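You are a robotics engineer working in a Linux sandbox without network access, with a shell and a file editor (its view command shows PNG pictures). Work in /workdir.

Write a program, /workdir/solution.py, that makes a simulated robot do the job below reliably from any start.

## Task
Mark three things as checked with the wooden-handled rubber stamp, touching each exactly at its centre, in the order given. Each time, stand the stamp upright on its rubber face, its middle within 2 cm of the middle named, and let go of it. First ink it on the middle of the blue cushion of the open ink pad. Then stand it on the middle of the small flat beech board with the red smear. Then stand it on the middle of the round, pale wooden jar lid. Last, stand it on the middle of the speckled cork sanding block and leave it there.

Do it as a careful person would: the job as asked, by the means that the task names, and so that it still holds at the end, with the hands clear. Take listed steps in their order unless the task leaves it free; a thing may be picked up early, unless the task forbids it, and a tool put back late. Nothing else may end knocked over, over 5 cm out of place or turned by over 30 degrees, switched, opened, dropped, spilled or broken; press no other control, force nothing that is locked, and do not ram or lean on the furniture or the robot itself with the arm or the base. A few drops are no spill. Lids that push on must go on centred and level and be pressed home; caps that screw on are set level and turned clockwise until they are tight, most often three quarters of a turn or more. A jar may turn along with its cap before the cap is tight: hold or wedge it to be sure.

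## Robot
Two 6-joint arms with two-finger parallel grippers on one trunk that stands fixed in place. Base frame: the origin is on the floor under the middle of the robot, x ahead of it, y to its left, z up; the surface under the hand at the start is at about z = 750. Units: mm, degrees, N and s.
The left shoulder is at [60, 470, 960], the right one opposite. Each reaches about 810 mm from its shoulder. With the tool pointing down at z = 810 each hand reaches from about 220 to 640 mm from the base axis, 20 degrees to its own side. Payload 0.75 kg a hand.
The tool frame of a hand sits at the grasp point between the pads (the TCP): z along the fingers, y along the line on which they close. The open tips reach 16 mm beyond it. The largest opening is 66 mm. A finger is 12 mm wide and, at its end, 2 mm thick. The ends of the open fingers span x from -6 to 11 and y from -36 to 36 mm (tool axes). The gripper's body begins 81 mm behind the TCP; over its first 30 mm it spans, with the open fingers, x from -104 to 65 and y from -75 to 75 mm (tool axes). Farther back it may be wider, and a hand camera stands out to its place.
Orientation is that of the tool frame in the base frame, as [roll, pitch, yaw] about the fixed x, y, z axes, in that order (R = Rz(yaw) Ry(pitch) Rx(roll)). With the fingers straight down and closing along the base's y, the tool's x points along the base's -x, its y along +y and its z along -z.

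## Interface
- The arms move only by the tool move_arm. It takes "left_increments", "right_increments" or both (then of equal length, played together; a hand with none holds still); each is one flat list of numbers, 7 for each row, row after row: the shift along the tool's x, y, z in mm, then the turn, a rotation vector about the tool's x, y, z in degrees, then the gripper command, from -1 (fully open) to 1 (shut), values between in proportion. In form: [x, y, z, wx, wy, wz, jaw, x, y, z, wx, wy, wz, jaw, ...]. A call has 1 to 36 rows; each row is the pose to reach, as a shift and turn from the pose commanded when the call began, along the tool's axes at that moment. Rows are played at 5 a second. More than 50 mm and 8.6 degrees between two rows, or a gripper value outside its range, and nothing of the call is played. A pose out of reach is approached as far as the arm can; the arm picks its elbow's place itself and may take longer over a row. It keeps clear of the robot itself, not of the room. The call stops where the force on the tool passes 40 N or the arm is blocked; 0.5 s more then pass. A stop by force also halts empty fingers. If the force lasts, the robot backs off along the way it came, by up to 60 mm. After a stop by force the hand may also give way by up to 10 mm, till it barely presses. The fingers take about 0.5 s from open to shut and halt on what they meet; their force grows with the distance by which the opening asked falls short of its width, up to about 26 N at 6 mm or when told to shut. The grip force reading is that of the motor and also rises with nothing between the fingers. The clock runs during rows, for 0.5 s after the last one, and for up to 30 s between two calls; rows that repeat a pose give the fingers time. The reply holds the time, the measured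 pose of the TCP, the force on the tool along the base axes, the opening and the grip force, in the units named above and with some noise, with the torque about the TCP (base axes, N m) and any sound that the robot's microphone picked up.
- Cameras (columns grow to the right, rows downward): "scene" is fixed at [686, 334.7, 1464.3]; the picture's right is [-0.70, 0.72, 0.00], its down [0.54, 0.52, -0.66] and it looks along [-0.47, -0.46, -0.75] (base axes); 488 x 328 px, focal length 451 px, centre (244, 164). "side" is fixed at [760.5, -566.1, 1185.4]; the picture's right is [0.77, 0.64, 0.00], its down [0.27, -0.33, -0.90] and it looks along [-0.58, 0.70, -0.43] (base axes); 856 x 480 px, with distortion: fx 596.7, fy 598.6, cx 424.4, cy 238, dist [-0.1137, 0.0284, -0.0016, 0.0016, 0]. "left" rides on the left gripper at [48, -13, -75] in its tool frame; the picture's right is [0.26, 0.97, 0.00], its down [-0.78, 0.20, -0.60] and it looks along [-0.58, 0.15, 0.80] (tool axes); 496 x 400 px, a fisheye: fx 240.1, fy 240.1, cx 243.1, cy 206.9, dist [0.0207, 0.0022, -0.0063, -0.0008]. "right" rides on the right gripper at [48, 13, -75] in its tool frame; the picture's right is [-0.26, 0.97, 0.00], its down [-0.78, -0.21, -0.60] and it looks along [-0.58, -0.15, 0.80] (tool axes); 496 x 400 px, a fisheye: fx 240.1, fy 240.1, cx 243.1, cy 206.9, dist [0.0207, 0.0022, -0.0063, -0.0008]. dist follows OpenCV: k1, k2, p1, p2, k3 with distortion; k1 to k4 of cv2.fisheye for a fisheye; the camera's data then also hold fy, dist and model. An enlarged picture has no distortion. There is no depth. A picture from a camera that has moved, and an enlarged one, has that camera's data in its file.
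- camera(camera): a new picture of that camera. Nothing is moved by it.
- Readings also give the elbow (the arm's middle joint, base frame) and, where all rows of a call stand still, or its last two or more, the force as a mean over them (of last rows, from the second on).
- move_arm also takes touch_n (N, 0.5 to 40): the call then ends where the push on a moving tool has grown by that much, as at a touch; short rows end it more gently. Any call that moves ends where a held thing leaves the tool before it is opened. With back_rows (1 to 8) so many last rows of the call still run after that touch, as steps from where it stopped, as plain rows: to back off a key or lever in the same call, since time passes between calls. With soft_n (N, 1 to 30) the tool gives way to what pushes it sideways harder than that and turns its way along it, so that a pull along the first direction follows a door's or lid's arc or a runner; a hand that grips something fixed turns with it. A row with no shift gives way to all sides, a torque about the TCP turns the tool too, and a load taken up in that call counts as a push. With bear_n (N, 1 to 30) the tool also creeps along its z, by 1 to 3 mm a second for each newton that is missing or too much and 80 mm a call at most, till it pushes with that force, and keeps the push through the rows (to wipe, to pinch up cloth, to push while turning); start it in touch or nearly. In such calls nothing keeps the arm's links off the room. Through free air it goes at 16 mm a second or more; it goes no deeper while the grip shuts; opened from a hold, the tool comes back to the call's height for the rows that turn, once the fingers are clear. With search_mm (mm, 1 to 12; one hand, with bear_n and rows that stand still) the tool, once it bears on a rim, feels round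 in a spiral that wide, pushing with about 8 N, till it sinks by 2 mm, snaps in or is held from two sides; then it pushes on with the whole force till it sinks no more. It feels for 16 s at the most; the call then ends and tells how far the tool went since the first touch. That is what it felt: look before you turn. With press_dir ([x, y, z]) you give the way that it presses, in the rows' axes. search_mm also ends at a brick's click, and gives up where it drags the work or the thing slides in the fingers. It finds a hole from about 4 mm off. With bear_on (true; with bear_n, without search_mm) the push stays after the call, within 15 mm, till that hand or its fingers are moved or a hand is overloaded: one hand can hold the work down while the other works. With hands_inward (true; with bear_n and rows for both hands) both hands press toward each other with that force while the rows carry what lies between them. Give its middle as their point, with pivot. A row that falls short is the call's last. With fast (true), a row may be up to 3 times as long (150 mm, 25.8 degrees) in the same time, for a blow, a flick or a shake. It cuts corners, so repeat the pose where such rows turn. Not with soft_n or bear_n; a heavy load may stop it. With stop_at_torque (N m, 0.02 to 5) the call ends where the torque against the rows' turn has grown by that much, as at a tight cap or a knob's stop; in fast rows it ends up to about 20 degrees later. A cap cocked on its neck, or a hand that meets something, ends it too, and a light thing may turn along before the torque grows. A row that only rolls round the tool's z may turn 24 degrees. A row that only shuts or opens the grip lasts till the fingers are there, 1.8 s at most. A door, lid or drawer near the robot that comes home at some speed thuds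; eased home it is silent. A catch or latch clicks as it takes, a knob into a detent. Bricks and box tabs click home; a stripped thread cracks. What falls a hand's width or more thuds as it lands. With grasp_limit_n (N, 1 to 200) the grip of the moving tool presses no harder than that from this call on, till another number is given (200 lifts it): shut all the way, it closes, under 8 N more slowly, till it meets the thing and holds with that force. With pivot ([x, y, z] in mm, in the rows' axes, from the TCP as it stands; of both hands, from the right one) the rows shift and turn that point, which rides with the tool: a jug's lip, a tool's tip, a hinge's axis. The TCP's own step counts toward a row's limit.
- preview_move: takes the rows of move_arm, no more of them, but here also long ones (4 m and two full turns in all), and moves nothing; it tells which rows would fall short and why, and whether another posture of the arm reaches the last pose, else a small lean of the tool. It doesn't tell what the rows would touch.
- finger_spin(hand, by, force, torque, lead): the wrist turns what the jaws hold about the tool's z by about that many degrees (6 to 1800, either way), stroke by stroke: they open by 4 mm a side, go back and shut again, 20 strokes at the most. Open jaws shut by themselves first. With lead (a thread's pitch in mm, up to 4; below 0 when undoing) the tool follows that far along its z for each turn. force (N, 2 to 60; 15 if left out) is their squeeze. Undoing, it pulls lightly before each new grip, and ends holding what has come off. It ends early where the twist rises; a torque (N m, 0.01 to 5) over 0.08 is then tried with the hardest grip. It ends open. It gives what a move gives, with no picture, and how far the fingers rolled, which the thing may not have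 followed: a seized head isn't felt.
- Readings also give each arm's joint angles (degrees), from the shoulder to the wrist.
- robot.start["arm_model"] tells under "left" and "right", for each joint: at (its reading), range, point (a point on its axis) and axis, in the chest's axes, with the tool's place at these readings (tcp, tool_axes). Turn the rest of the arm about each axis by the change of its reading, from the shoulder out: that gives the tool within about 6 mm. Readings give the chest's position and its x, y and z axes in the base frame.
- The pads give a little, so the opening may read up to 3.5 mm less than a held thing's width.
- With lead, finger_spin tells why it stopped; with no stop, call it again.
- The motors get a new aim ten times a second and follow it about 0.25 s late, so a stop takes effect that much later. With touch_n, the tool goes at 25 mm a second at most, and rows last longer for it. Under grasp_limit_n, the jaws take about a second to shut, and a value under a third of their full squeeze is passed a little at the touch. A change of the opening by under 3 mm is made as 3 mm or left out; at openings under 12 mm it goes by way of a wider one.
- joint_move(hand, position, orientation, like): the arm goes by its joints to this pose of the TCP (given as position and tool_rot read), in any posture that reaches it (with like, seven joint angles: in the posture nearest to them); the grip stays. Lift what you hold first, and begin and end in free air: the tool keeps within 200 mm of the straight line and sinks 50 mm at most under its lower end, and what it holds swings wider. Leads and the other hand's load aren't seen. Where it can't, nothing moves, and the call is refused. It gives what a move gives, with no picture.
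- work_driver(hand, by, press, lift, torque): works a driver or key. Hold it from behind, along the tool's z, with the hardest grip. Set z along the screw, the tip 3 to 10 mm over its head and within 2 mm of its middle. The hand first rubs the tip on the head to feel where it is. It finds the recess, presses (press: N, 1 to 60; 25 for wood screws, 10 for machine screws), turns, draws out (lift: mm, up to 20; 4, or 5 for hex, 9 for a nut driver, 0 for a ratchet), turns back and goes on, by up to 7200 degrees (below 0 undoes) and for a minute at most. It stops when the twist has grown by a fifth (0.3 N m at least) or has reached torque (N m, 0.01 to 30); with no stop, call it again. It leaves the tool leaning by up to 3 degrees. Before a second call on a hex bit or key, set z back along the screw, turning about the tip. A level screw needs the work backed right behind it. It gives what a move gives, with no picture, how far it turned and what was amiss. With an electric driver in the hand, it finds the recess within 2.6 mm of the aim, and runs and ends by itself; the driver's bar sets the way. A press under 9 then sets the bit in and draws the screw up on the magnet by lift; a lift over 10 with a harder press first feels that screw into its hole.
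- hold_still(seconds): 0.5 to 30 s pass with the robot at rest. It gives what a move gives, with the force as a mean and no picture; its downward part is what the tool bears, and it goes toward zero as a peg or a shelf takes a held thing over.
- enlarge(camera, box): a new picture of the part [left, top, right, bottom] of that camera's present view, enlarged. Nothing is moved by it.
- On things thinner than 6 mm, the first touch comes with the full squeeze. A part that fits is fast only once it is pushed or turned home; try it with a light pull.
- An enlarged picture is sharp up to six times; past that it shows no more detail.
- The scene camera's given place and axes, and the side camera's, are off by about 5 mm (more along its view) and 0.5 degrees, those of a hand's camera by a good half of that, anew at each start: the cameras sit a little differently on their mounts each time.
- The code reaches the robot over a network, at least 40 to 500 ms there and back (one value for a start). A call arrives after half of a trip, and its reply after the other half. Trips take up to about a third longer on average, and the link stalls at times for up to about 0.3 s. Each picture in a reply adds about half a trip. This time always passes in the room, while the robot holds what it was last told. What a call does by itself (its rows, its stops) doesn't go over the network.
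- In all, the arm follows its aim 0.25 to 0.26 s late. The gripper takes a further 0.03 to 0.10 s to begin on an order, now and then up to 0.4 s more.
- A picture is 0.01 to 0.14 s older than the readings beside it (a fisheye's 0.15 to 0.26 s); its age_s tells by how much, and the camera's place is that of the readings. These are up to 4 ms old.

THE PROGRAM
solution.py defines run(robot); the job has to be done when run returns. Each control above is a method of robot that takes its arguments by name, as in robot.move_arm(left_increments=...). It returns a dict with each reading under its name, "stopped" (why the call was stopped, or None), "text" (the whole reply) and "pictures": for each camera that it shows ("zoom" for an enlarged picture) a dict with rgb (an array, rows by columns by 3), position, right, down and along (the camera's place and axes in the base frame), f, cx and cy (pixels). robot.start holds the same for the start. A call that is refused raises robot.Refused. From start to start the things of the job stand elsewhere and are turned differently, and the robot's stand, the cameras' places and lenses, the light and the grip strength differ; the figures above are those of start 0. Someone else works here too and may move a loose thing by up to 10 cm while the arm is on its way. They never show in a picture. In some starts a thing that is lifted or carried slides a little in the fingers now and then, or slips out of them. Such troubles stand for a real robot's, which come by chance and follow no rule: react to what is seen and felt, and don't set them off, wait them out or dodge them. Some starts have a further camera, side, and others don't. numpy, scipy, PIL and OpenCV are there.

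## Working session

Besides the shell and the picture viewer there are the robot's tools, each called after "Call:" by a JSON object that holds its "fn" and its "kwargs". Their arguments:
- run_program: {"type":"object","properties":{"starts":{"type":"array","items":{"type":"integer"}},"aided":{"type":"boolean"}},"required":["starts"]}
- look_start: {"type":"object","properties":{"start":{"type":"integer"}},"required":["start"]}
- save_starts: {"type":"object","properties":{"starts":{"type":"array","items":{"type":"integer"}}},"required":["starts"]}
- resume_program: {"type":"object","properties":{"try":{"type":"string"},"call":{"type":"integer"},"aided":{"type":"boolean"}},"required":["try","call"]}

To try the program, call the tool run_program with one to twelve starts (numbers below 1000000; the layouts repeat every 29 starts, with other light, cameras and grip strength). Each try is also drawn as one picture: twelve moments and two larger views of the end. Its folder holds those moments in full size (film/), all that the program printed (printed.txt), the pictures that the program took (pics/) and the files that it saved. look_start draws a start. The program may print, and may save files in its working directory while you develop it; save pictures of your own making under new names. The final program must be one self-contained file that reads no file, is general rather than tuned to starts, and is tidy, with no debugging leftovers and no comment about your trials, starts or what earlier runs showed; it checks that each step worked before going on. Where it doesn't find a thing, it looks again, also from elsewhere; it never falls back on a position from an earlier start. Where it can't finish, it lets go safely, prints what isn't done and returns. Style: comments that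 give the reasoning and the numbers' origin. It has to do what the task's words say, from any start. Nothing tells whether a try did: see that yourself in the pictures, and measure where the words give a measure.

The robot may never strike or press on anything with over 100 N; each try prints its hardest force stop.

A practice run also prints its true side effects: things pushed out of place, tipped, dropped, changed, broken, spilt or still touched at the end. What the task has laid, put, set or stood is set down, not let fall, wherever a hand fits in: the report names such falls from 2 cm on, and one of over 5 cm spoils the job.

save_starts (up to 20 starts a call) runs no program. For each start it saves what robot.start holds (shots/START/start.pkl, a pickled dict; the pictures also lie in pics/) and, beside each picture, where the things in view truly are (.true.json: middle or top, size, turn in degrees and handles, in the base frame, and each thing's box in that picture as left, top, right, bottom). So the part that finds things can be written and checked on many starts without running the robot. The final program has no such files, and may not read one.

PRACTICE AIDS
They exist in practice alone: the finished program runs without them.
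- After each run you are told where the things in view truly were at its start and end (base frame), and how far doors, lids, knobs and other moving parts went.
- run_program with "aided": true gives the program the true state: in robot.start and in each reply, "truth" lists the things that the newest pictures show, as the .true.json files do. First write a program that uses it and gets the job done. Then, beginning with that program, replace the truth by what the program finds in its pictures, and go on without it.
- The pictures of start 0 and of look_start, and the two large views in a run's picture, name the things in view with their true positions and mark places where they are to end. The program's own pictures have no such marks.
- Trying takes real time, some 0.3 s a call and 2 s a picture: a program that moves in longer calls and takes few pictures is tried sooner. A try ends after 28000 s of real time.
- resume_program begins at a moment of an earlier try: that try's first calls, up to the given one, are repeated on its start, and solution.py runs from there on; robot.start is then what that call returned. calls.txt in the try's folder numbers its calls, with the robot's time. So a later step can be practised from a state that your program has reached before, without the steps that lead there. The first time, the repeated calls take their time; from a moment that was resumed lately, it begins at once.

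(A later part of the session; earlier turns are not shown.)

```bash
cd /workdir; mkdir -p dev; cat > dev/summ.py <<'E'
import pickle,json,glob,os,sys
import numpy as np
for s in sorted(int(x) for x in os.listdir('shots')):
    d=pickle.load(open(f'shots/{s}/start.pkl','rb'))
    th={}
    for f in glob.glob(f'shots/{s}/pics/*.true.json'):
        for t in json.load(open(f))['things']:
            n=t['name']+('_top' if 'top' in t else '')
            th[n]=t
    print(s,list(d['pictures']),d['left_position'],d['right_position'],d['pictures']['scene']['position'],d['pictures']['scene']['f'], d['chest position'])
    for n in ['rubber stamp','ink pad_top','ink pad','beech base board','lid','sanding block']:
        t=th.get(n)
        if t: print('    ',n,t.get('centre',t.get('top')),t['size'],t['yaw'],t.get('foot_top_z'))
        else: print('    ',n,'MISSING')
    print('     others',[n for n in th if n not in ['rubber stamp','ink pad_top','ink pad','beech base board','lid','sanding block']])
E
python3 dev/summ.py
```

```text
0 ['scene', 'right', 'left', 'side'] [343.4, 85.8, 1008.9] [386.2, -159.2, 967.0] [ 686.   334.7 1464.3] 450.6 [-0.2, 0.2, 959.9]
     rubber stamp [396.0, -32.0, 789.0] [62.0, 32.0, 78.0] -90.0 [750.0, 828.0]
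     ink pad_top [390.0, 80.0, 764.0] [96.0, 58.0] 82.0 None
     ink pad [354.0, 85.0, 758.0] [110.0, 144.0, 16.0] 82.0 [750.0, 766.0]
     beech base board [511.0, 16.0, 756.0] [110.0, 70.0, 12.0] -138.0 [750.0, 762.0]
     lid [480.0, -110.0, 763.0] [100.0, 100.0, 25.0] -90.0 [750.0, 775.0]
     sanding block [315.0, -116.0, 765.0] [110.0, 62.0, 30.0] -66.0 [750.0, 780.0]
     others ['sponge', 'kitchen scale tare button', 'large brass pulley', 'long steel bolt', 'windmill sails', 'spray bottle trigger', 'green five-hole strip', 'oil dish', 'spray bottle']
1 ['scene', 'right', 'left', 'side'] [334.3, 117.3, 1018.4] [392.3, -143.6, 967.6] [ 709.9  851.3 1612.7] 450.6 [0.2, -0.1, 959.9]
     rubber stamp [347.0, 12.0, 789.0] [62.0, 32.0, 78.0] -90.0 [750.0, 828.0]
     ink pad_top [377.0, 172.0, 764.0] [96.0, 58.0] -92.0 None
     ink pad [413.0, 171.0, 758.0] [110.0, 144.0, 16.0] -92.0 [750.0, 766.0]
     beech base board [485.0, 35.0, 756.0] [110.0, 70.0, 12.0] 23.0 [750.0, 762.0]
     lid [530.0, -110.0, 763.0] [100.0, 100.0, 25.0] -90.0 [750.0, 775.0]
     sanding block [381.0, -99.0, 765.0] [110.0, 62.0, 30.0] -145.0 [750.0, 780.0]
     others ['sponge', 'kitchen scale tare button', 'large brass pulley', 'long steel bolt', 'windmill sails', 'spray bottle trigger', 'oil dish', 'green five-hole strip', 'cleaning cloth']
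2 ['scene', 'right', 'left', 'side'] [376.1, 183.6, 982.6] [363.2, -207.7, 1010.5] [ -22.9 -413.3 1448.3] 450.6 [0.0, 0.3, 960.1]
     rubber stamp [417.0, 9.0, 789.0] [62.0, 32.0, 78.0] -90.0 [750.0, 828.0]
     ink pad_top [353.0, 203.0, 764.0] [96.0, 58.0] -94.0 None
     ink pad [389.0, 201.0, 758.0] [110.0, 144.0, 16.0] -94.0 [750.0, 766.0]
     beech base board [526.0, 5.0, 756.0] [110.0, 70.0, 12.0] -168.0 [750.0, 762.0]
     lid [530.0, -110.0, 763.0] [100.0, 100.0, 25.0] -90.0 [750.0, 775.0]
     sanding block [372.0, -136.0, 765.0] [110.0, 62.0, 30.0] 3.0 [750.0, 780.0]
     others ['long steel bolt', 'sponge', 'large brass pulley', 'wooden sorting tray', 'windmill sails', 'green five-hole strip', 'kitchen scale tare button', 'cleaning cloth']
3 ['scene', 'right', 'left', 'side'] [365.0, 205.0, 992.8] [327.3, -135.4, 986.9] [-432.4  697.2 1497.8] 450.6 [0.1, 0.1, 960.1]
     rubber stamp [321.0, 40.0, 789.0] [62.0, 32.0, 78.0] -90.0 [750.0, 828.0]
     ink pad_top [326.0, 233.0, 764.0] [96.0, 58.0] -177.0 None
     ink pad [328.0, 197.0, 758.0] [110.0, 144.0, 16.0] -177.0 [750.0, 766.0]
     beech base board [480.0, 0.0, 756.0] [110.0, 70.0, 12.0] -9.0 [750.0, 762.0]
     lid [480.0, -110.0, 763.0] [100.0, 100.0, 25.0] -90.0 [750.0, 775.0]
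     sanding block [339.0, -56.0, 765.0] [110.0, 62.0, 30.0] -169.0 [750.0, 780.0]
     others ['long steel bolt', 'large brass pulley', 'windmill sails', 'sponge', 'wooden sorting tray', 'green five-hole strip', 'kitchen scale tare button']
4 ['scene', 'right', 'left', 'side'] [365.9, 201.3, 1002.9] [387.7, -156.7, 978.0] [ -92.8 -476.7 1354.8] 450.6 [-0.1, 0.1, 959.8]
     rubber stamp [341.0, 52.0, 789.0] [62.0, 32.0, 78.0] -90.0 [750.0, 828.0]
     ink pad_top [363.0, 223.0, 764.0] [96.0, 58.0] 174.0 None
     ink pad [359.0, 187.0, 758.0] [110.0, 144.0, 16.0] 174.0 [750.0, 766.0]
     beech base board [410.0, 30.0, 756.0] [110.0, 70.0, 12.0] -90.0 [750.0, 762.0]
     lid [430.0, -110.0, 763.0] [100.0, 100.0, 25.0] -90.0 [750.0, 775.0]
     sanding block [318.0, -140.0, 765.0] [110.0, 62.0, 30.0] -99.0 [750.0, 780.0]
     others ['long steel bolt', 'large brass pulley', 'windmill sails', 'kitchen scale tare button', 'sponge', 'spray bottle trigger', 'wooden sorting tray', 'green five-hole strip', 'spray bottle']
5 ['scene', 'right', 'left', 'side'] [319.9, 151.7, 1016.7] [331.4, -124.7, 1001.2] [ 815.4  513.2 1306.3] 440.8 [-0.1, 0.2, 960.1]
     rubber stamp [406.0, 72.0, 789.0] [62.0, 32.0, 78.0] -90.0 [750.0, 828.0]
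     ink pad_top [454.0, 195.0, 764.0] [96.0, 58.0] 104.0 None
     ink pad [419.0, 187.0, 758.0] [110.0, 144.0, 16.0] 104.0 [750.0, 766.0]
     beech base board [494.0, 39.0, 756.0] [110.0, 70.0, 12.0] 98.0 [750.0, 762.0]
     lid [530.0, -110.0, 763.0] [100.0, 100.0, 25.0] -90.0 [750.0, 775.0]
     sanding block [383.0, -135.0, 765.0] [110.0, 62.0, 30.0] -100.0 [750.0, 780.0]
     others ['sponge', 'long steel bolt', 'large brass pulley', 'wooden sorting tray', 'windmill sails', 'kitchen scale tare button', 'green five-hole strip']
6 ['scene', 'right', 'left', 'side'] [321.6, 149.0, 1036.5] [339.0, -101.9, 1001.7] [1001.7 -255.4 1294.7] 412.1 [0.0, -0.1, 960.1]
     rubber stamp [414.0, 48.0, 789.0] [62.0, 32.0, 78.0] -90.0 [750.0, 828.0]
     ink pad_top [383.0, 229.0, 764.0] [96.0, 58.0] -171.0 None
     ink pad [388.0, 193.0, 758.0] [110.0, 144.0, 16.0] -171.0 [750.0, 766.0]
     beech base board [593.0, 34.0, 756.0] [110.0, 70.0, 12.0] -94.0 [750.0, 762.0]
     lid [530.0, -110.0, 763.0] [100.0, 100.0, 25.0] -90.0 [750.0, 775.0]
     sanding block [397.0, -159.0, 765.0] [110.0, 62.0, 30.0] 162.0 [750.0, 780.0]
     others ['sponge', 'long steel bolt', 'large brass pulley', 'kitchen scale tare button', 'windmill sails', 'wooden sorting tray', 'green five-hole strip']
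7 ['scene', 'right', 'left', 'side'] [325.0, 140.8, 993.4] [396.1, -221.9, 1009.7] [ -40.1  329.7 1524.9] 433.4 [-0.0, -0.0, 959.9]
     rubber stamp [332.0, -15.0, 789.0] [62.0, 32.0, 78.0] -90.0 [750.0, 828.0]
     ink pad_top [321.0, 152.0, 764.0] [96.0, 58.0] 86.0 None
     ink pad [285.0, 155.0, 758.0] [110.0, 144.0, 16.0] 86.0 [750.0, 766.0]
     beech base board [425.0, 25.0, 756.0] [110.0, 70.0, 12.0] -103.0 [750.0, 762.0]
     lid [430.0, -110.0, 763.0] [100.0, 100.0, 25.0] -90.0 [750.0, 775.0]
     sanding block [280.0, -153.0, 765.0] [110.0, 62.0, 30.0] 145.0 [750.0, 780.0]
     others ['large brass pulley', 'long steel bolt', 'sponge', 'spray bottle trigger', 'windmill sails', 'kitchen scale tare button', 'oil dish', 'green five-hole strip', 'spray bottle']
8 ['scene', 'right', 'left', 'side'] [288.0, 34.1, 1060.4] [360.1, -212.4, 981.6] [ 678.   209.6 1521.8] 399.4 [-0.2, 0.0, 960.0]
     rubber stamp [359.0, -115.0, 789.0] [62.0, 32.0, 78.0] -90.0 [750.0, 828.0]
     ink pad_top [360.0, 111.0, 764.0] [96.0, 58.0] -43.0 None
     ink pad [384.0, 138.0, 758.0] [110.0, 144.0, 16.0] -43.0 [750.0, 766.0]
     beech base board [474.0, -14.0, 756.0] [110.0, 70.0, 12.0] -177.0 [750.0, 762.0]
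     lid [480.0, -160.0, 763.0] [100.0, 100.0, 25.0] -90.0 [750.0, 775.0]
     sanding block [328.0, -229.0, 765.0] [110.0, 62.0, 30.0] -118.0 [750.0, 780.0]
     others ['sponge', 'kitchen scale tare button', 'spray bottle trigger', 'oil dish', 'large brass pulley', 'long steel bolt', 'cleaning cloth', 'windmill sails', 'green five-hole strip']
9 ['scene', 'right', 'left', 'side'] [375.7, 183.8, 986.5] [382.2, -168.7, 962.0] [ 882.8 -315.6 1306.3] 396.0 [-0.2, 0.0, 960.1]
     rubber stamp [321.0, 13.0, 789.0] [62.0, 32.0, 78.0] -90.0 [750.0, 828.0]
     ink pad_top [373.0, 209.0, 764.0] [96.0, 58.0] 116.0 None
     ink pad [341.0, 193.0, 758.0] [110.0, 144.0, 16.0] 116.0 [750.0, 766.0]
     beech base board [437.0, 40.0, 756.0] [110.0, 70.0, 12.0] -92.0 [750.0, 762.0]
     lid [480.0, -110.0, 763.0] [100.0, 100.0, 25.0] -90.0 [750.0, 775.0]
     sanding block [358.0, -116.0, 765.0] [110.0, 62.0, 30.0] 70.0 [750.0, 780.0]
     others ['sponge', 'long steel bolt', 'large brass pulley', 'windmill sails', 'kitchen scale tare button', 'wooden sorting tray', 'green five-hole strip', 'spray bottle trigger']
10 ['scene', 'right', 'left', 'side'] [372.7, 189.5, 966.7] [283.2, -62.4, 1022.4] [1072.8  -45.7 1758.3] 450.6 [-0.1, 0.0, 960.1]
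     rubber stamp [373.0, 61.0, 789.0] [62.0, 32.0, 78.0] -90.0 [750.0, 828.0]
     ink pad_top [397.0, 233.0, 764.0] [96.0, 58.0] 79.0 None
     ink pad [361.0, 240.0, 758.0] [110.0, 144.0, 16.0] 79.0 [750.0, 766.0]
     beech base board [544.0, 80.0, 756.0] [110.0, 70.0, 12.0] -98.0 [750.0, 762.0]
     lid [480.0, -60.0, 763.0] [100.0, 100.0, 25.0] -90.0 [750.0, 775.0]
     sanding block [362.0, -73.0, 765.0] [110.0, 62.0, 30.0] -94.0 [750.0, 780.0]
     others ['large brass pulley', 'long steel bolt', 'windmill sails', 'green five-hole strip', 'wooden sorting tray', 'sponge', 'winding key', 'clockwork windmill']
11 ['scene', 'right', 'left', 'side'] [273.7, 96.3, 1067.4] [312.2, -167.2, 1044.8] [ 749.6  357.3 1374.8] 450.6 [-0.0, -0.0, 960.0]
     rubber stamp [378.0, -20.0, 789.0] [62.0, 32.0, 78.0] -90.0 [750.0, 828.0]
     ink pad_top [387.0, 70.0, 764.0] [96.0, 58.0] 2.0 None
     ink pad [385.0, 106.0, 758.0] [110.0, 144.0, 16.0] 2.0 [750.0, 766.0]
     beech base board [525.0, -15.0, 756.0] [110.0, 70.0, 12.0] 178.0 [750.0, 762.0]
     lid [480.0, -160.0, 763.0] [100.0, 100.0, 25.0] -90.0 [750.0, 775.0]
     sanding block [327.0, -130.0, 765.0] [110.0, 62.0, 30.0] 32.0 [750.0, 780.0]
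     others ['sponge', 'large brass pulley', 'kitchen scale tare button', 'windmill sails', 'wooden sorting tray', 'spray bottle trigger']
12 ['scene', 'right', 'left', 'side'] [316.7, 160.3, 1062.8] [319.7, -151.9, 1031.1] [ 871.2  302.5 1335.7] 430.4 [0.1, 0.1, 960.0]
     rubber stamp [301.0, 98.0, 789.0] [62.0, 32.0, 78.0] -90.0 [750.0, 828.0]
     ink pad_top [341.0, 212.0, 764.0] [96.0, 58.0] 97.0 None
     ink pad [305.0, 208.0, 758.0] [110.0, 144.0, 16.0] 97.0 [750.0, 766.0]
     beech base board [456.0, 37.0, 756.0] [110.0, 70.0, 12.0] -165.0 [750.0, 762.0]
     lid [430.0, -110.0, 763.0] [100.0, 100.0, 25.0] -90.0 [750.0, 775.0]
     sanding block [296.0, -169.0, 765.0] [110.0, 62.0, 30.0] 86.0 [750.0, 780.0]
     others ['windmill sails', 'sponge', 'large brass pulley', 'long steel bolt', 'kitchen scale tare button', 'spray bottle trigger', 'green five-hole strip', 'wooden sorting tray', 'oil dish']
13 ['scene', 'right', 'left', 'side'] [381.8, 171.3, 991.5] [373.0, -188.2, 973.1] [ 920.2 -354.4 1278.9] 407.5 [0.1, 0.2, 959.9]
     rubber stamp [347.0, -36.0, 789.0] [62.0, 32.0, 78.0] -90.0 [750.0, 828.0]
     ink pad_top [455.0, 178.0, 764.0] [96.0, 58.0] 68.0 None
     ink pad [421.0, 192.0, 758.0] [110.0, 144.0, 16.0] 68.0 [750.0, 766.0]
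     beech base board [482.0, 41.0, 756.0] [110.0, 70.0, 12.0] -161.0 [750.0, 762.0]
     lid [530.0, -110.0, 763.0] [100.0, 100.0, 25.0] -90.0 [750.0, 775.0]
     sanding block [376.0, -202.0, 765.0] [110.0, 62.0, 30.0] 79.0 [750.0, 780.0]
     others ['sponge', 'long steel bolt', 'large brass pulley', 'windmill sails', 'wooden sorting tray', 'kitchen scale tare button', 'green five-hole strip', 'cleaning cloth', 'oil dish']
14 ['scene', 'right', 'left', 'side'] [344.1, 84.5, 979.2] [358.8, -215.3, 1064.6] [ 848.2 -684.1 1648.5] 450.6 [0.0, -0.1, 960.1]
     rubber stamp [321.0, 0.0, 789.0] [62.0, 32.0, 78.0] -90.0 [750.0, 828.0]
     ink pad_top [404.0, 116.0, 764.0] [96.0, 58.0] 91.0 None
     ink pad [368.0, 116.0, 758.0] [110.0, 144.0, 16.0] 91.0 [750.0, 766.0]
     beech base board [444.0, -10.0, 756.0] [110.0, 70.0, 12.0] 14.0 [750.0, 762.0]
     lid [480.0, -160.0, 763.0] [100.0, 100.0, 25.0] -90.0 [750.0, 775.0]
     sanding block [333.0, -164.0, 765.0] [110.0, 62.0, 30.0] 99.0 [750.0, 780.0]
     others ['large brass pulley', 'long steel bolt', 'windmill sails', 'green five-hole strip', 'sponge', 'wooden sorting tray', 'kitchen scale tare button', 'spray bottle trigger', 'winding key']
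15 ['scene', 'right', 'left', 'side'] [321.4, 149.2, 1030.2] [400.3, -233.8, 996.3] [ 911.4 -312.3 1826.2] 450.6 [0.1, 0.0, 959.9]
     rubber stamp [381.0, -30.0, 789.0] [62.0, 32.0, 78.0] -90.0 [750.0, 828.0]
     ink pad_top [399.0, 190.0, 764.0] [96.0, 58.0] -91.0 None
     ink pad [435.0, 189.0, 758.0] [110.0, 144.0, 16.0] -91.0 [750.0, 766.0]
     beech base board [486.0, 46.0, 756.0] [110.0, 70.0, 12.0] -26.0 [750.0, 762.0]
     lid [530.0, -110.0, 763.0] [100.0, 100.0, 25.0] -90.0 [750.0, 775.0]
     sanding block [388.0, -162.0, 765.0] [110.0, 62.0, 30.0] -75.0 [750.0, 780.0]
     others ['sponge', 'long steel bolt', 'cleaning cloth', 'large brass pulley', 'oil dish', 'kitchen scale tare button', 'spray bottle trigger', 'wooden sorting tray', 'windmill sails']
16 ['scene', 'right', 'left', 'side'] [281.8, 67.4, 1044.0] [375.4, -183.5, 1007.7] [ 763.4  250.9 1526.5] 429.2 [0.1, -0.1, 960.0]
     rubber stamp [391.0, -33.0, 789.0] [62.0, 32.0, 78.0] -90.0 [750.0, 828.0]
     ink pad_top [457.0, 131.0, 764.0] [96.0, 58.0] 131.0 None
     ink pad [430.0, 107.0, 758.0] [110.0, 144.0, 16.0] 131.0 [750.0, 766.0]
     beech base board [536.0, -44.0, 756.0] [110.0, 70.0, 12.0] 16.0 [750.0, 762.0]
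     lid [530.0, -160.0, 763.0] [100.0, 100.0, 25.0] -90.0 [750.0, 775.0]
     sanding block [379.0, -150.0, 765.0] [110.0, 62.0, 30.0] -72.0 [750.0, 780.0]
     others ['sponge', 'kitchen scale tare button', 'long steel bolt', 'large brass pulley', 'spray bottle trigger', 'green five-hole strip', 'oil dish']
17 ['scene', 'right', 'left', 'side'] [365.9, 203.0, 1040.9] [278.5, -81.1, 1038.9] [ 715.8 -188.1 1546.6] 376.0 [-0.1, 0.0, 959.7]
     rubber stamp [292.0, 104.0, 789.0] [62.0, 32.0, 78.0] -90.0 [750.0, 828.0]
     ink pad_top [373.0, 240.0, 764.0] [96.0, 58.0] 77.0 None
     ink pad [338.0, 248.0, 758.0] [110.0, 144.0, 16.0] 77.0 [750.0, 766.0]
     beech base board [513.0, 77.0, 756.0] [110.0, 70.0, 12.0] -34.0 [750.0, 762.0]
     lid [480.0, -60.0, 763.0] [100.0, 100.0, 25.0] -90.0 [750.0, 775.0]
     sanding block [332.0, -148.0, 765.0] [110.0, 62.0, 30.0] 41.0 [750.0, 780.0]
     others ['large brass pulley', 'windmill sails', 'long steel bolt', 'sponge', 'green five-hole strip', 'wooden sorting tray', 'winding key', 'brake lever']
18 ['scene', 'right', 'left', 'side'] [327.1, 134.4, 1010.6] [333.3, -120.4, 1008.3] [ 692.8 -236.4 1544. ] 361.7 [-0.1, -0.1, 960.0]
     rubber stamp [319.0, 98.0, 789.0] [62.0, 32.0, 78.0] -90.0 [750.0, 828.0]
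     ink pad_top [397.0, 218.0, 764.0] [96.0, 58.0] 94.0 None
     ink pad [361.0, 216.0, 758.0] [110.0, 144.0, 16.0] 94.0 [750.0, 766.0]
     beech base board [471.0, 44.0, 756.0] [110.0, 70.0, 12.0] 87.0 [750.0, 762.0]
     lid [480.0, -110.0, 763.0] [100.0, 100.0, 25.0] -90.0 [750.0, 775.0]
     sanding block [323.0, -89.0, 765.0] [110.0, 62.0, 30.0] 24.0 [750.0, 780.0]
     others ['large brass pulley', 'long steel bolt', 'sponge', 'windmill sails', 'kitchen scale tare button', 'green five-hole strip', 'wooden sorting tray', 'spray bottle trigger', 'winding key']
19 ['scene', 'right', 'left', 'side'] [366.0, 202.7, 969.6] [335.8, -112.2, 977.6] [ -38.3  371.2 1511.7] 432.4 [-0.0, -0.1, 960.3]
     rubber stamp [368.0, 44.0, 789.0] [62.0, 32.0, 78.0] -90.0 [750.0, 828.0]
     ink pad_top [412.0, 234.0, 764.0] [96.0, 58.0] 172.0 None
     ink pad [407.0, 198.0, 758.0] [110.0, 144.0, 16.0] 172.0 [750.0, 766.0]
     beech base board [524.0, 25.0, 756.0] [110.0, 70.0, 12.0] 117.0 [750.0, 762.0]
< truncated lines 158-163 >
...0 None
     ink pad [400.0, 100.0, 758.0] [110.0, 144.0, 16.0] 5.0 [750.0, 766.0]
     beech base board [536.0, -21.0, 756.0] [110.0, 70.0, 12.0] -108.0 [750.0, 762.0]
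     lid [530.0, -160.0, 763.0] [100.0, 100.0, 25.0] -90.0 [750.0, 775.0]
     sanding block [371.0, -128.0, 765.0] [110.0, 62.0, 30.0] 10.0 [750.0, 780.0]
     others ['long steel bolt', 'large brass pulley', 'sponge', 'wooden sorting tray', 'windmill sails', 'green five-hole strip', 'kitchen scale tare button']
21 ['scene', 'right', 'left', 'side'] [364.8, 276.2, 961.3] [345.9, -73.7, 970.5] [ -37.6  422.5 1504.7] 447.1 [0.0, 0.0, 959.9]
     rubber stamp [435.0, 130.0, 789.0] [62.0, 32.0, 78.0] -90.0 [750.0, 828.0]
     ink pad_top [365.0, 245.0, 764.0] [96.0, 58.0] -90.0 None
     ink pad [401.0, 245.0, 758.0] [110.0, 144.0, 16.0] -90.0 [750.0, 766.0]
     beech base board [532.0, 82.0, 756.0] [110.0, 70.0, 12.0] -31.0 [750.0, 762.0]
     lid [530.0, -60.0, 763.0] [100.0, 100.0, 25.0] -90.0 [750.0, 775.0]
     sanding block [399.0, -17.0, 765.0] [110.0, 62.0, 30.0] -96.0 [750.0, 780.0]
     others ['long steel bolt', 'large brass pulley', 'wooden sorting tray', 'sponge', 'windmill sails', 'green five-hole strip', 'kitchen scale tare button', 'brake lever', 'green pulley']
22 ['scene', 'right', 'left', 'side'] [334.8, 115.4, 996.4] [475.4, -330.2, 959.1] [1006.8  491.8 1679.2] 450.6 [-0.2, -0.0, 960.0]
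     rubber stamp [397.0, -42.0, 789.0] [62.0, 32.0, 78.0] -90.0 [750.0, 828.0]
     ink pad_top [345.0, 167.0, 764.0] [96.0, 58.0] 167.0 None
     ink pad [337.0, 132.0, 758.0] [110.0, 144.0, 16.0] 167.0 [750.0, 766.0]
     beech base board [519.0, -52.0, 756.0] [110.0, 70.0, 12.0] 178.0 [750.0, 762.0]
     lid [480.0, -160.0, 763.0] [100.0, 100.0, 25.0] -90.0 [750.0, 775.0]
     sanding block [330.0, -182.0, 765.0] [110.0, 62.0, 30.0] -66.0 [750.0, 780.0]
     others ['sponge', 'oil dish', 'spray bottle trigger', 'kitchen scale tare button', 'spray bottle', 'long steel bolt', 'large brass pulley', 'cleaning cloth', 'windmill sails']
23 ['scene', 'right', 'left', 'side'] [278.1, 80.9, 1066.4] [319.1, -154.6, 1036.7] [ 991.7 -155.8 1305.9] 446.0 [0.0, 0.1, 960.0]
     rubber stamp [410.0, 48.0, 789.0] [62.0, 32.0, 78.0] -90.0 [750.0, 828.0]
     ink pad_top [411.0, 194.0, 764.0] [96.0, 58.0] 74.0 None
     ink pad [376.0, 204.0, 758.0] [110.0, 144.0, 16.0] 74.0 [750.0, 766.0]
     beech base board [508.0, 29.0, 756.0] [110.0, 70.0, 12.0] -178.0 [750.0, 762.0]
     lid [480.0, -110.0, 763.0] [100.0, 100.0, 25.0] -90.0 [750.0, 775.0]
     sanding block [343.0, -219.0, 765.0] [110.0, 62.0, 30.0] 180.0 [750.0, 780.0]
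     others ['sponge', 'kitchen scale tare button', 'large brass pulley', 'long steel bolt', 'spray bottle trigger', 'windmill sails']
24 ['scene', 'right', 'left', 'side'] [331.2, 125.4, 1008.6] [318.7, -155.0, 1032.7] [ 747.7 -475.4 1303.9] 401.7 [0.1, 0.0, 960.1]
     rubber stamp [383.0, 27.0, 789.0] [62.0, 32.0, 78.0] -90.0 [750.0, 828.0]
     ink pad_top [409.0, 174.0, 764.0] [96.0, 58.0] 57.0 None
     ink pad [379.0, 194.0, 758.0] [110.0, 144.0, 16.0] 57.0 [750.0, 766.0]
     beech base board [508.0, 27.0, 756.0] [110.0, 70.0, 12.0] -86.0 [750.0, 762.0]
     lid [480.0, -110.0, 763.0] [100.0, 100.0, 25.0] -90.0 [750.0, 775.0]
     sanding block [327.0, -110.0, 765.0] [110.0, 62.0, 30.0] -136.0 [750.0, 780.0]
     others ['large brass pulley', 'long steel bolt', 'sponge', 'windmill sails', 'green five-hole strip', 'wooden sorting tray', 'kitchen scale tare button', 'spray bottle trigger', 'winding key']
25 ['scene', 'right', 'left', 'side'] [331.2, 123.8, 1000.5] [402.9, -275.3, 1014.7] [ 992.7  120.3 1311.8] 450.6 [0.1, -0.0, 960.1]
     rubber stamp [358.0, -18.0, 789.0] [62.0, 32.0, 78.0] -90.0 [750.0, 828.0]
     ink pad_top [380.0, 146.0, 764.0] [96.0, 58.0] -110.0 None
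     ink pad [414.0, 134.0, 758.0] [110.0, 144.0, 16.0] -110.0 [750.0, 766.0]
     beech base board [485.0, -33.0, 756.0] [110.0, 70.0, 12.0] -103.0 [750.0, 762.0]
     lid [530.0, -160.0, 763.0] [100.0, 100.0, 25.0] -90.0 [750.0, 775.0]
     sanding block [376.0, -191.0, 765.0] [110.0, 62.0, 30.0] 57.0 [750.0, 780.0]
     others ['sponge', 'long steel bolt', 'large brass pulley', 'wooden sorting tray', 'kitchen scale tare button', 'oil dish', 'cleaning cloth', 'spray bottle trigger', 'windmill sails']
26 ['scene', 'right', 'left', 'side'] [359.9, 212.7, 985.1] [319.1, -153.4, 1017.1] [ 907.3 -126.6 1397.3] 383.1 [-0.0, 0.1, 960.1]
     rubber stamp [369.0, 60.0, 789.0] [62.0, 32.0, 78.0] -90.0 [750.0, 828.0]
     ink pad_top [335.0, 206.0, 764.0] [96.0, 58.0] -119.0 None
     ink pad [367.0, 188.0, 758.0] [110.0, 144.0, 16.0] -119.0 [750.0, 766.0]
     beech base board [508.0, 27.0, 756.0] [110.0, 70.0, 12.0] -140.0 [750.0, 762.0]
     lid [480.0, -110.0, 763.0] [100.0, 100.0, 25.0] -90.0 [750.0, 775.0]
     sanding block [329.0, -102.0, 765.0] [110.0, 62.0, 30.0] -132.0 [750.0, 780.0]
     others ['long steel bolt', 'large brass pulley', 'wooden sorting tray', 'windmill sails', 'sponge', 'green five-hole strip', 'kitchen scale tare button']
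27 ['scene', 'right', 'left', 'side'] [384.1, 249.7, 1002.9] [284.6, -53.4, 937.8] [ 695.4 -347.4 1392.2] 382.7 [-0.1, -0.0, 960.2]
     rubber stamp [320.0, 100.0, 789.0] [62.0, 32.0, 78.0] -90.0 [750.0, 828.0]
     ink pad_top [364.0, 266.0, 764.0] [96.0, 58.0] 107.0 None
     ink pad [329.0, 255.0, 758.0] [110.0, 144.0, 16.0] 107.0 [750.0, 766.0]
     beech base board [408.0, 107.0, 756.0] [110.0, 70.0, 12.0] 10.0 [750.0, 762.0]
     lid [430.0, -60.0, 763.0] [100.0, 100.0, 25.0] -90.0 [750.0, 775.0]
     sanding block [287.0, -82.0, 765.0] [110.0, 62.0, 30.0] 96.0 [750.0, 780.0]
     others ['windmill sails', 'long steel bolt', 'large brass pulley', 'sponge', 'green five-hole strip', 'wooden sorting tray', 'kitchen scale tare button', 'brake lever', 'clockwork windmill']
28 ['scene', 'right', 'left', 'side'] [350.6, 53.6, 1017.0] [418.9, -306.8, 1064.4] [ 650.6 -439.8 1473.7] 363.1 [0.0, 0.2, 960.0]
     rubber stamp [357.0, -7.0, 789.0] [62.0, 32.0, 78.0] -90.0 [750.0, 828.0]
     ink pad_top [386.0, 113.0, 764.0] [96.0, 58.0] -8.0 None
     ink pad [391.0, 149.0, 758.0] [110.0, 144.0, 16.0] -8.0 [750.0, 766.0]
     beech base board [472.0, -41.0, 756.0] [110.0, 70.0, 12.0] 172.0 [750.0, 762.0]
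     lid [480.0, -160.0, 763.0] [100.0, 100.0, 25.0] -90.0 [750.0, 775.0]
     sanding block [315.0, -252.0, 765.0] [110.0, 62.0, 30.0] -103.0 [750.0, 780.0]
     others ['sponge', 'large brass pulley', 'spray bottle trigger', 'long steel bolt', 'windmill sails', 'oil dish', 'green five-hole strip', 'kitchen scale tare button', 'spray bottle']
29 ['scene', 'right', 'left', 'side'] [338.4, 104.7, 1023.6] [415.1, -258.9, 981.1] [ 399.8  580.5 1287.7] 450.6 [-0.0, 0.0, 960.0]
     rubber stamp [396.0, -32.0, 789.0] [62.0, 32.0, 78.0] -90.0 [750.0, 828.0]
     ink pad_top [390.0, 80.0, 764.0] [96.0, 58.0] 82.0 None
     ink pad [354.0, 85.0, 758.0] [110.0, 144.0, 16.0] 82.0 [750.0, 766.0]
     beech base board [511.0, 16.0, 756.0] [110.0, 70.0, 12.0] -138.0 [750.0, 762.0]
     lid [480.0, -110.0, 763.0] [100.0, 100.0, 25.0] -90.0 [750.0, 775.0]
     sanding block [315.0, -116.0, 765.0] [110.0, 62.0, 30.0] -66.0 [750.0, 780.0]
     others ['sponge', 'oil dish', 'spray bottle trigger', 'kitchen scale tare button', 'large brass pulley', 'cleaning cloth', 'spray bottle', 'windmill sails', 'green five-hole strip']
30 ['scene', 'right', 'left', 'side'] [331.7, 125.3, 1018.6] [374.0, -186.5, 959.0] [ 761.4  196.9 1546.7] 433.1 [-0.1, 0.0, 960.1]
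     rubber stamp [347.0, 12.0, 789.0] [62.0, 32.0, 78.0] -90.0 [750.0, 828.0]
     ink pad_top [377.0, 172.0, 764.0] [96.0, 58.0] -92.0 None
     ink pad [413.0, 171.0, 758.0] [110.0, 144.0, 16.0] -92.0 [750.0, 766.0]
     beech base board [485.0, 35.0, 756.0] [110.0, 70.0, 12.0] 22.0 [750.0, 762.0]
     lid [530.0, -110.0, 763.0] [100.0, 100.0, 25.0] -90.0 [750.0, 775.0]
     sanding block [381.0, -99.0, 765.0] [110.0, 62.0, 30.0] -145.0 [750.0, 780.0]
     others ['sponge', 'large brass pulley', 'long steel bolt', 'kitchen scale tare button', 'cleaning cloth', 'oil dish', 'windmill sails', 'wooden sorting tray', 'spray bottle trigger']
31 ['scene', 'right', 'left', 'side'] [320.1, 152.7, 1049.2] [366.5, -201.7, 970.7] [ 822.4   33.9 1536.4] 387.9 [0.0, 0.2, 960.0]
     rubber stamp [417.0, 9.0, 789.0] [62.0, 32.0, 78.0] -90.0 [750.0, 828.0]
     ink pad_top [353.0, 203.0, 764.0] [96.0, 58.0] -94.0 None
     ink pad [389.0, 201.0, 758.0] [110.0, 144.0, 16.0] -94.0 [750.0, 766.0]
     beech base board [526.0, 5.0, 756.0] [110.0, 70.0, 12.0] -168.0 [750.0, 762.0]
     lid [530.0, -110.0, 763.0] [100.0, 100.0, 25.0] -90.0 [750.0, 775.0]
     sanding block [372.0, -136.0, 765.0] [110.0, 62.0, 30.0] 3.0 [750.0, 780.0]
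     others ['sponge', 'kitchen scale tare button', 'long steel bolt', 'large brass pulley', 'cleaning cloth', 'oil dish', 'windmill sails', 'wooden sorting tray', 'spray bottle trigger']
32 ['scene', 'right', 'left', 'side'] [329.3, 131.4, 988.0] [327.7, -134.3, 987.0] [ 834.   193.5 1487. ] 427.5 [0.1, -0.1, 960.2]
     rubber stamp [321.0, 40.0, 789.0] [62.0, 32.0, 78.0] -90.0 [750.0, 828.0]
     ink pad_top [326.0, 233.0, 764.0] [96.0, 58.0] -177.0 None
     ink pad [328.0, 197.0, 758.0] [110.0, 144.0, 16.0] -177.0 [750.0, 766.0]
     beech base board [480.0, 0.0, 756.0] [110.0, 70.0, 12.0] -9.0 [750.0, 762.0]
     lid [480.0, -110.0, 763.0] [100.0, 100.0, 25.0] -90.0 [750.0, 775.0]
     sanding block [339.0, -56.0, 765.0] [110.0, 62.0, 30.0] -169.0 [750.0, 780.0]
     others ['large brass pulley', 'long steel bolt', 'sponge', 'windmill sails', 'green five-hole strip', 'kitchen scale tare button', 'wooden sorting tray', 'spray bottle trigger']
33 ['scene', 'right', 'left', 'side'] [370.8, 193.3, 1029.3] [322.3, -148.0, 1033.4] [ -37.8  404.8 1503.5] 422.9 [-0.1, -0.1, 959.9]
     rubber stamp [341.0, 52.0, 789.0] [62.0, 32.0, 78.0] -90.0 [750.0, 828.0]
     ink pad_top [363.0, 223.0, 764.0] [96.0, 58.0] 174.0 None
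     ink pad [359.0, 187.0, 758.0] [110.0, 144.0, 16.0] 174.0 [750.0, 766.0]
     beech base board [410.0, 30.0, 756.0] [110.0, 70.0, 12.0] -90.0 [750.0, 762.0]
     lid [430.0, -110.0, 763.0] [100.0, 100.0, 25.0] -90.0 [750.0, 775.0]
     sanding block [318.0, -140.0, 765.0] [110.0, 62.0, 30.0] -99.0 [750.0, 780.0]
     others ['windmill sails', 'long steel bolt', 'large brass pulley', 'sponge', 'green five-hole strip', 'wooden sorting tray', 'kitchen scale tare button', 'brake lever']
34 ['scene', 'right', 'left', 'side'] [334.2, 116.6, 1020.2] [318.6, -155.4, 1027.6] [ 733.5  446.9 1446.9] 405.1 [-0.1, 0.1, 960.1]
     rubber stamp [406.0, 72.0, 789.0] [62.0, 32.0, 78.0] -90.0 [750.0, 828.0]
     ink pad_top [454.0, 195.0, 764.0] [96.0, 58.0] 104.0 None
     ink pad [419.0, 187.0, 758.0] [110.0, 144.0, 16.0] 104.0 [750.0, 766.0]
     beech base board [494.0, 39.0, 756.0] [110.0, 70.0, 12.0] 98.0 [750.0, 762.0]
     lid [530.0, -110.0, 763.0] [100.0, 100.0, 25.0] -90.0 [750.0, 775.0]
     sanding block [383.0, -135.0, 765.0] [110.0, 62.0, 30.0] -100.0 [750.0, 780.0]
     others ['sponge', 'large brass pulley', 'long steel bolt', 'windmill sails', 'green five-hole strip', 'wooden sorting tray', 'kitchen scale tare button']
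35 ['scene', 'right', 'left', 'side'] [270.0, 106.8, 1064.2] [270.7, -104.8, 1061.2] [ 891.1  478.7 1300.7] 450.6 [-0.1, -0.1, 959.9]
     rubber stamp [414.0, 48.0, 789.0] [62.0, 32.0, 78.0] -90.0 [750.0, 828.0]
     ink pad_top [383.0, 229.0, 764.0] [96.0, 58.0] -171.0 None
     ink pad [388.0, 193.0, 758.0] [110.0, 144.0, 16.0] -171.0 [750.0, 766.0]
     beech base board [593.0, 34.0, 756.0] [110.0, 70.0, 12.0] -95.0 [750.0, 762.0]
     lid [530.0, -110.0, 763.0] [100.0, 100.0, 25.0] -90.0 [750.0, 775.0]
     sanding block [397.0, -159.0, 765.0] [110.0, 62.0, 30.0] 162.0 [750.0, 780.0]
     others ['sponge', 'large brass pulley', 'long steel bolt']
36 ['scene', 'right', 'left', 'side'] [342.0, 92.3, 1012.9] [326.0, -137.3, 998.7] [ 556.4 -537.6 1362.8] 450.6 [-0.1, -0.2, 960.0]
     rubber stamp [332.0, -15.0, 789.0] [62.0, 32.0, 78.0] -90.0 [750.0, 828.0]
     ink pad_top [321.0, 152.0, 764.0] [96.0, 58.0] 86.0 None
     ink pad [285.0, 155.0, 758.0] [110.0, 144.0, 16.0] 86.0 [750.0, 766.0]
     beech base board [425.0, 25.0, 756.0] [110.0, 70.0, 12.0] -103.0 [750.0, 762.0]
     lid [430.0, -110.0, 763.0] [100.0, 100.0, 25.0] -90.0 [750.0, 775.0]
     sanding block [280.0, -153.0, 765.0] [110.0, 62.0, 30.0] 145.0 [750.0, 780.0]
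     others ['windmill sails', 'large brass pulley', 'sponge', 'long steel bolt', 'green five-hole strip', 'kitchen scale tare button', 'spray bottle trigger', 'winding key', 'clockwork windmill']
37 ['scene', 'right', 'left', 'side'] [346.8, 71.1, 1016.2] [452.1, -315.4, 1015.6] [ 824.2  151.8 1438.8] 404.9 [-0.1, 0.0, 959.9]
     rubber stamp [359.0, -115.0, 789.0] [62.0, 32.0, 78.0] -90.0 [750.0, 828.0]
     ink pad_top [360.0, 111.0, 764.0] [96.0, 58.0] -43.0 None
     ink pad [384.0, 138.0, 758.0] [110.0, 144.0, 16.0] -43.0 [750.0, 766.0]
     beech base board [474.0, -14.0, 756.0] [110.0, 70.0, 12.0] -177.0 [750.0, 762.0]
     lid [480.0, -160.0, 763.0] [100.0, 100.0, 25.0] -90.0 [750.0, 775.0]
     sanding block [328.0, -229.0, 765.0] [110.0, 62.0, 30.0] -118.0 [750.0, 780.0]
     others ['sponge', 'spray bottle trigger', 'oil dish', 'large brass pulley', 'long steel bolt', 'kitchen scale tare button', 'spray bottle', 'windmill sails', 'cleaning cloth']
38 ['scene', 'right', 'left', 'side'] [399.6, 223.0, 1024.1] [378.7, -177.5, 972.6] [ 887.9  -76.6 1427. ] 407.7 [0.0, -0.1, 960.0]
     rubber stamp [321.0, 13.0, 789.0] [62.0, 32.0, 78.0] -90.0 [750.0, 828.0]
     ink pad_top [373.0, 209.0, 764.0] [96.0, 58.0] 116.0 None
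     ink pad [341.0, 193.0, 758.0] [110.0, 144.0, 16.0] 116.0 [750.0, 766.0]
     beech base board [437.0, 40.0, 756.0] [110.0, 70.0, 12.0] -92.0 [750.0, 762.0]
     lid [480.0, -110.0, 763.0] [100.0, 100.0, 25.0] -90.0 [750.0, 775.0]
     sanding block [358.0, -116.0, 765.0] [110.0, 62.0, 30.0] 70.0 [750.0, 780.0]
     others ['sponge', 'long steel bolt', 'windmill sails', 'large brass pulley', 'kitchen scale tare button', 'wooden sorting tray', 'spray bottle trigger', 'oil dish']
39 ['scene', 'right', 'left', 'side'] [319.2, 154.4, 1066.1] [281.4, -68.8, 1034.2] [ 748.4  480.2 1432.8] 450.6 [0.1, 0.1, 960.0]
     rubber stamp [373.0, 61.0, 789.0] [62.0, 32.0, 78.0] -90.0 [750.0, 828.0]
     ink pad_top [397.0, 233.0, 764.0] [96.0, 58.0] 79.0 None
     ink pad [361.0, 240.0, 758.0] [110.0, 144.0, 16.0] 79.0 [750.0, 766.0]
     beech base board [544.0, 80.0, 756.0] [110.0, 70.0, 12.0] -98.0 [750.0, 762.0]
     lid [480.0, -60.0, 763.0] [100.0, 100.0, 25.0] -90.0 [750.0, 775.0]
     sanding block [362.0, -73.0, 765.0] [110.0, 62.0, 30.0] -94.0 [750.0, 780.0]
     others ['sponge', 'large brass pulley', 'windmill sails', 'green five-hole strip', 'kitchen scale tare button']
```

```bash
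cd /workdir; cat > dev/mont.py <<'E'
import pickle,sys,cv2,numpy as np
cam=sys.argv[1]; ss=[int(x) for x in sys.argv[3:]]
ims=[]
for s in ss:
    d=pickle.load(open(f'shots/{s}/start.pkl','rb'))
    im=d['pictures'][cam]['rgb'][:,:,::-1].copy()
    cv2.putText(im,str(s),(5,20),0,0.7,(0,0,255),2)
    ims.append(im)
n=4 if cam!='side' else 2
while len(ims)%n: ims.append(ims[0]*0)
cv2.imwrite(sys.argv[2],np.vstack([np.hstack(ims[i:i+n]) for i in range(0,len(ims),n)]))
E
python3 dev/mont.py scene dev/m1.png $(seq 0 15); python3 dev/mont.py scene dev/m2.png $(seq 16 31); python3 dev/mont.py right dev/m3.png $(seq 0 11);python3 dev/mont.py left dev/m4.png $(seq 0 11); python3 dev/mont.py side dev/m5.png $(seq 0 5)
```

```text
(no output)
```

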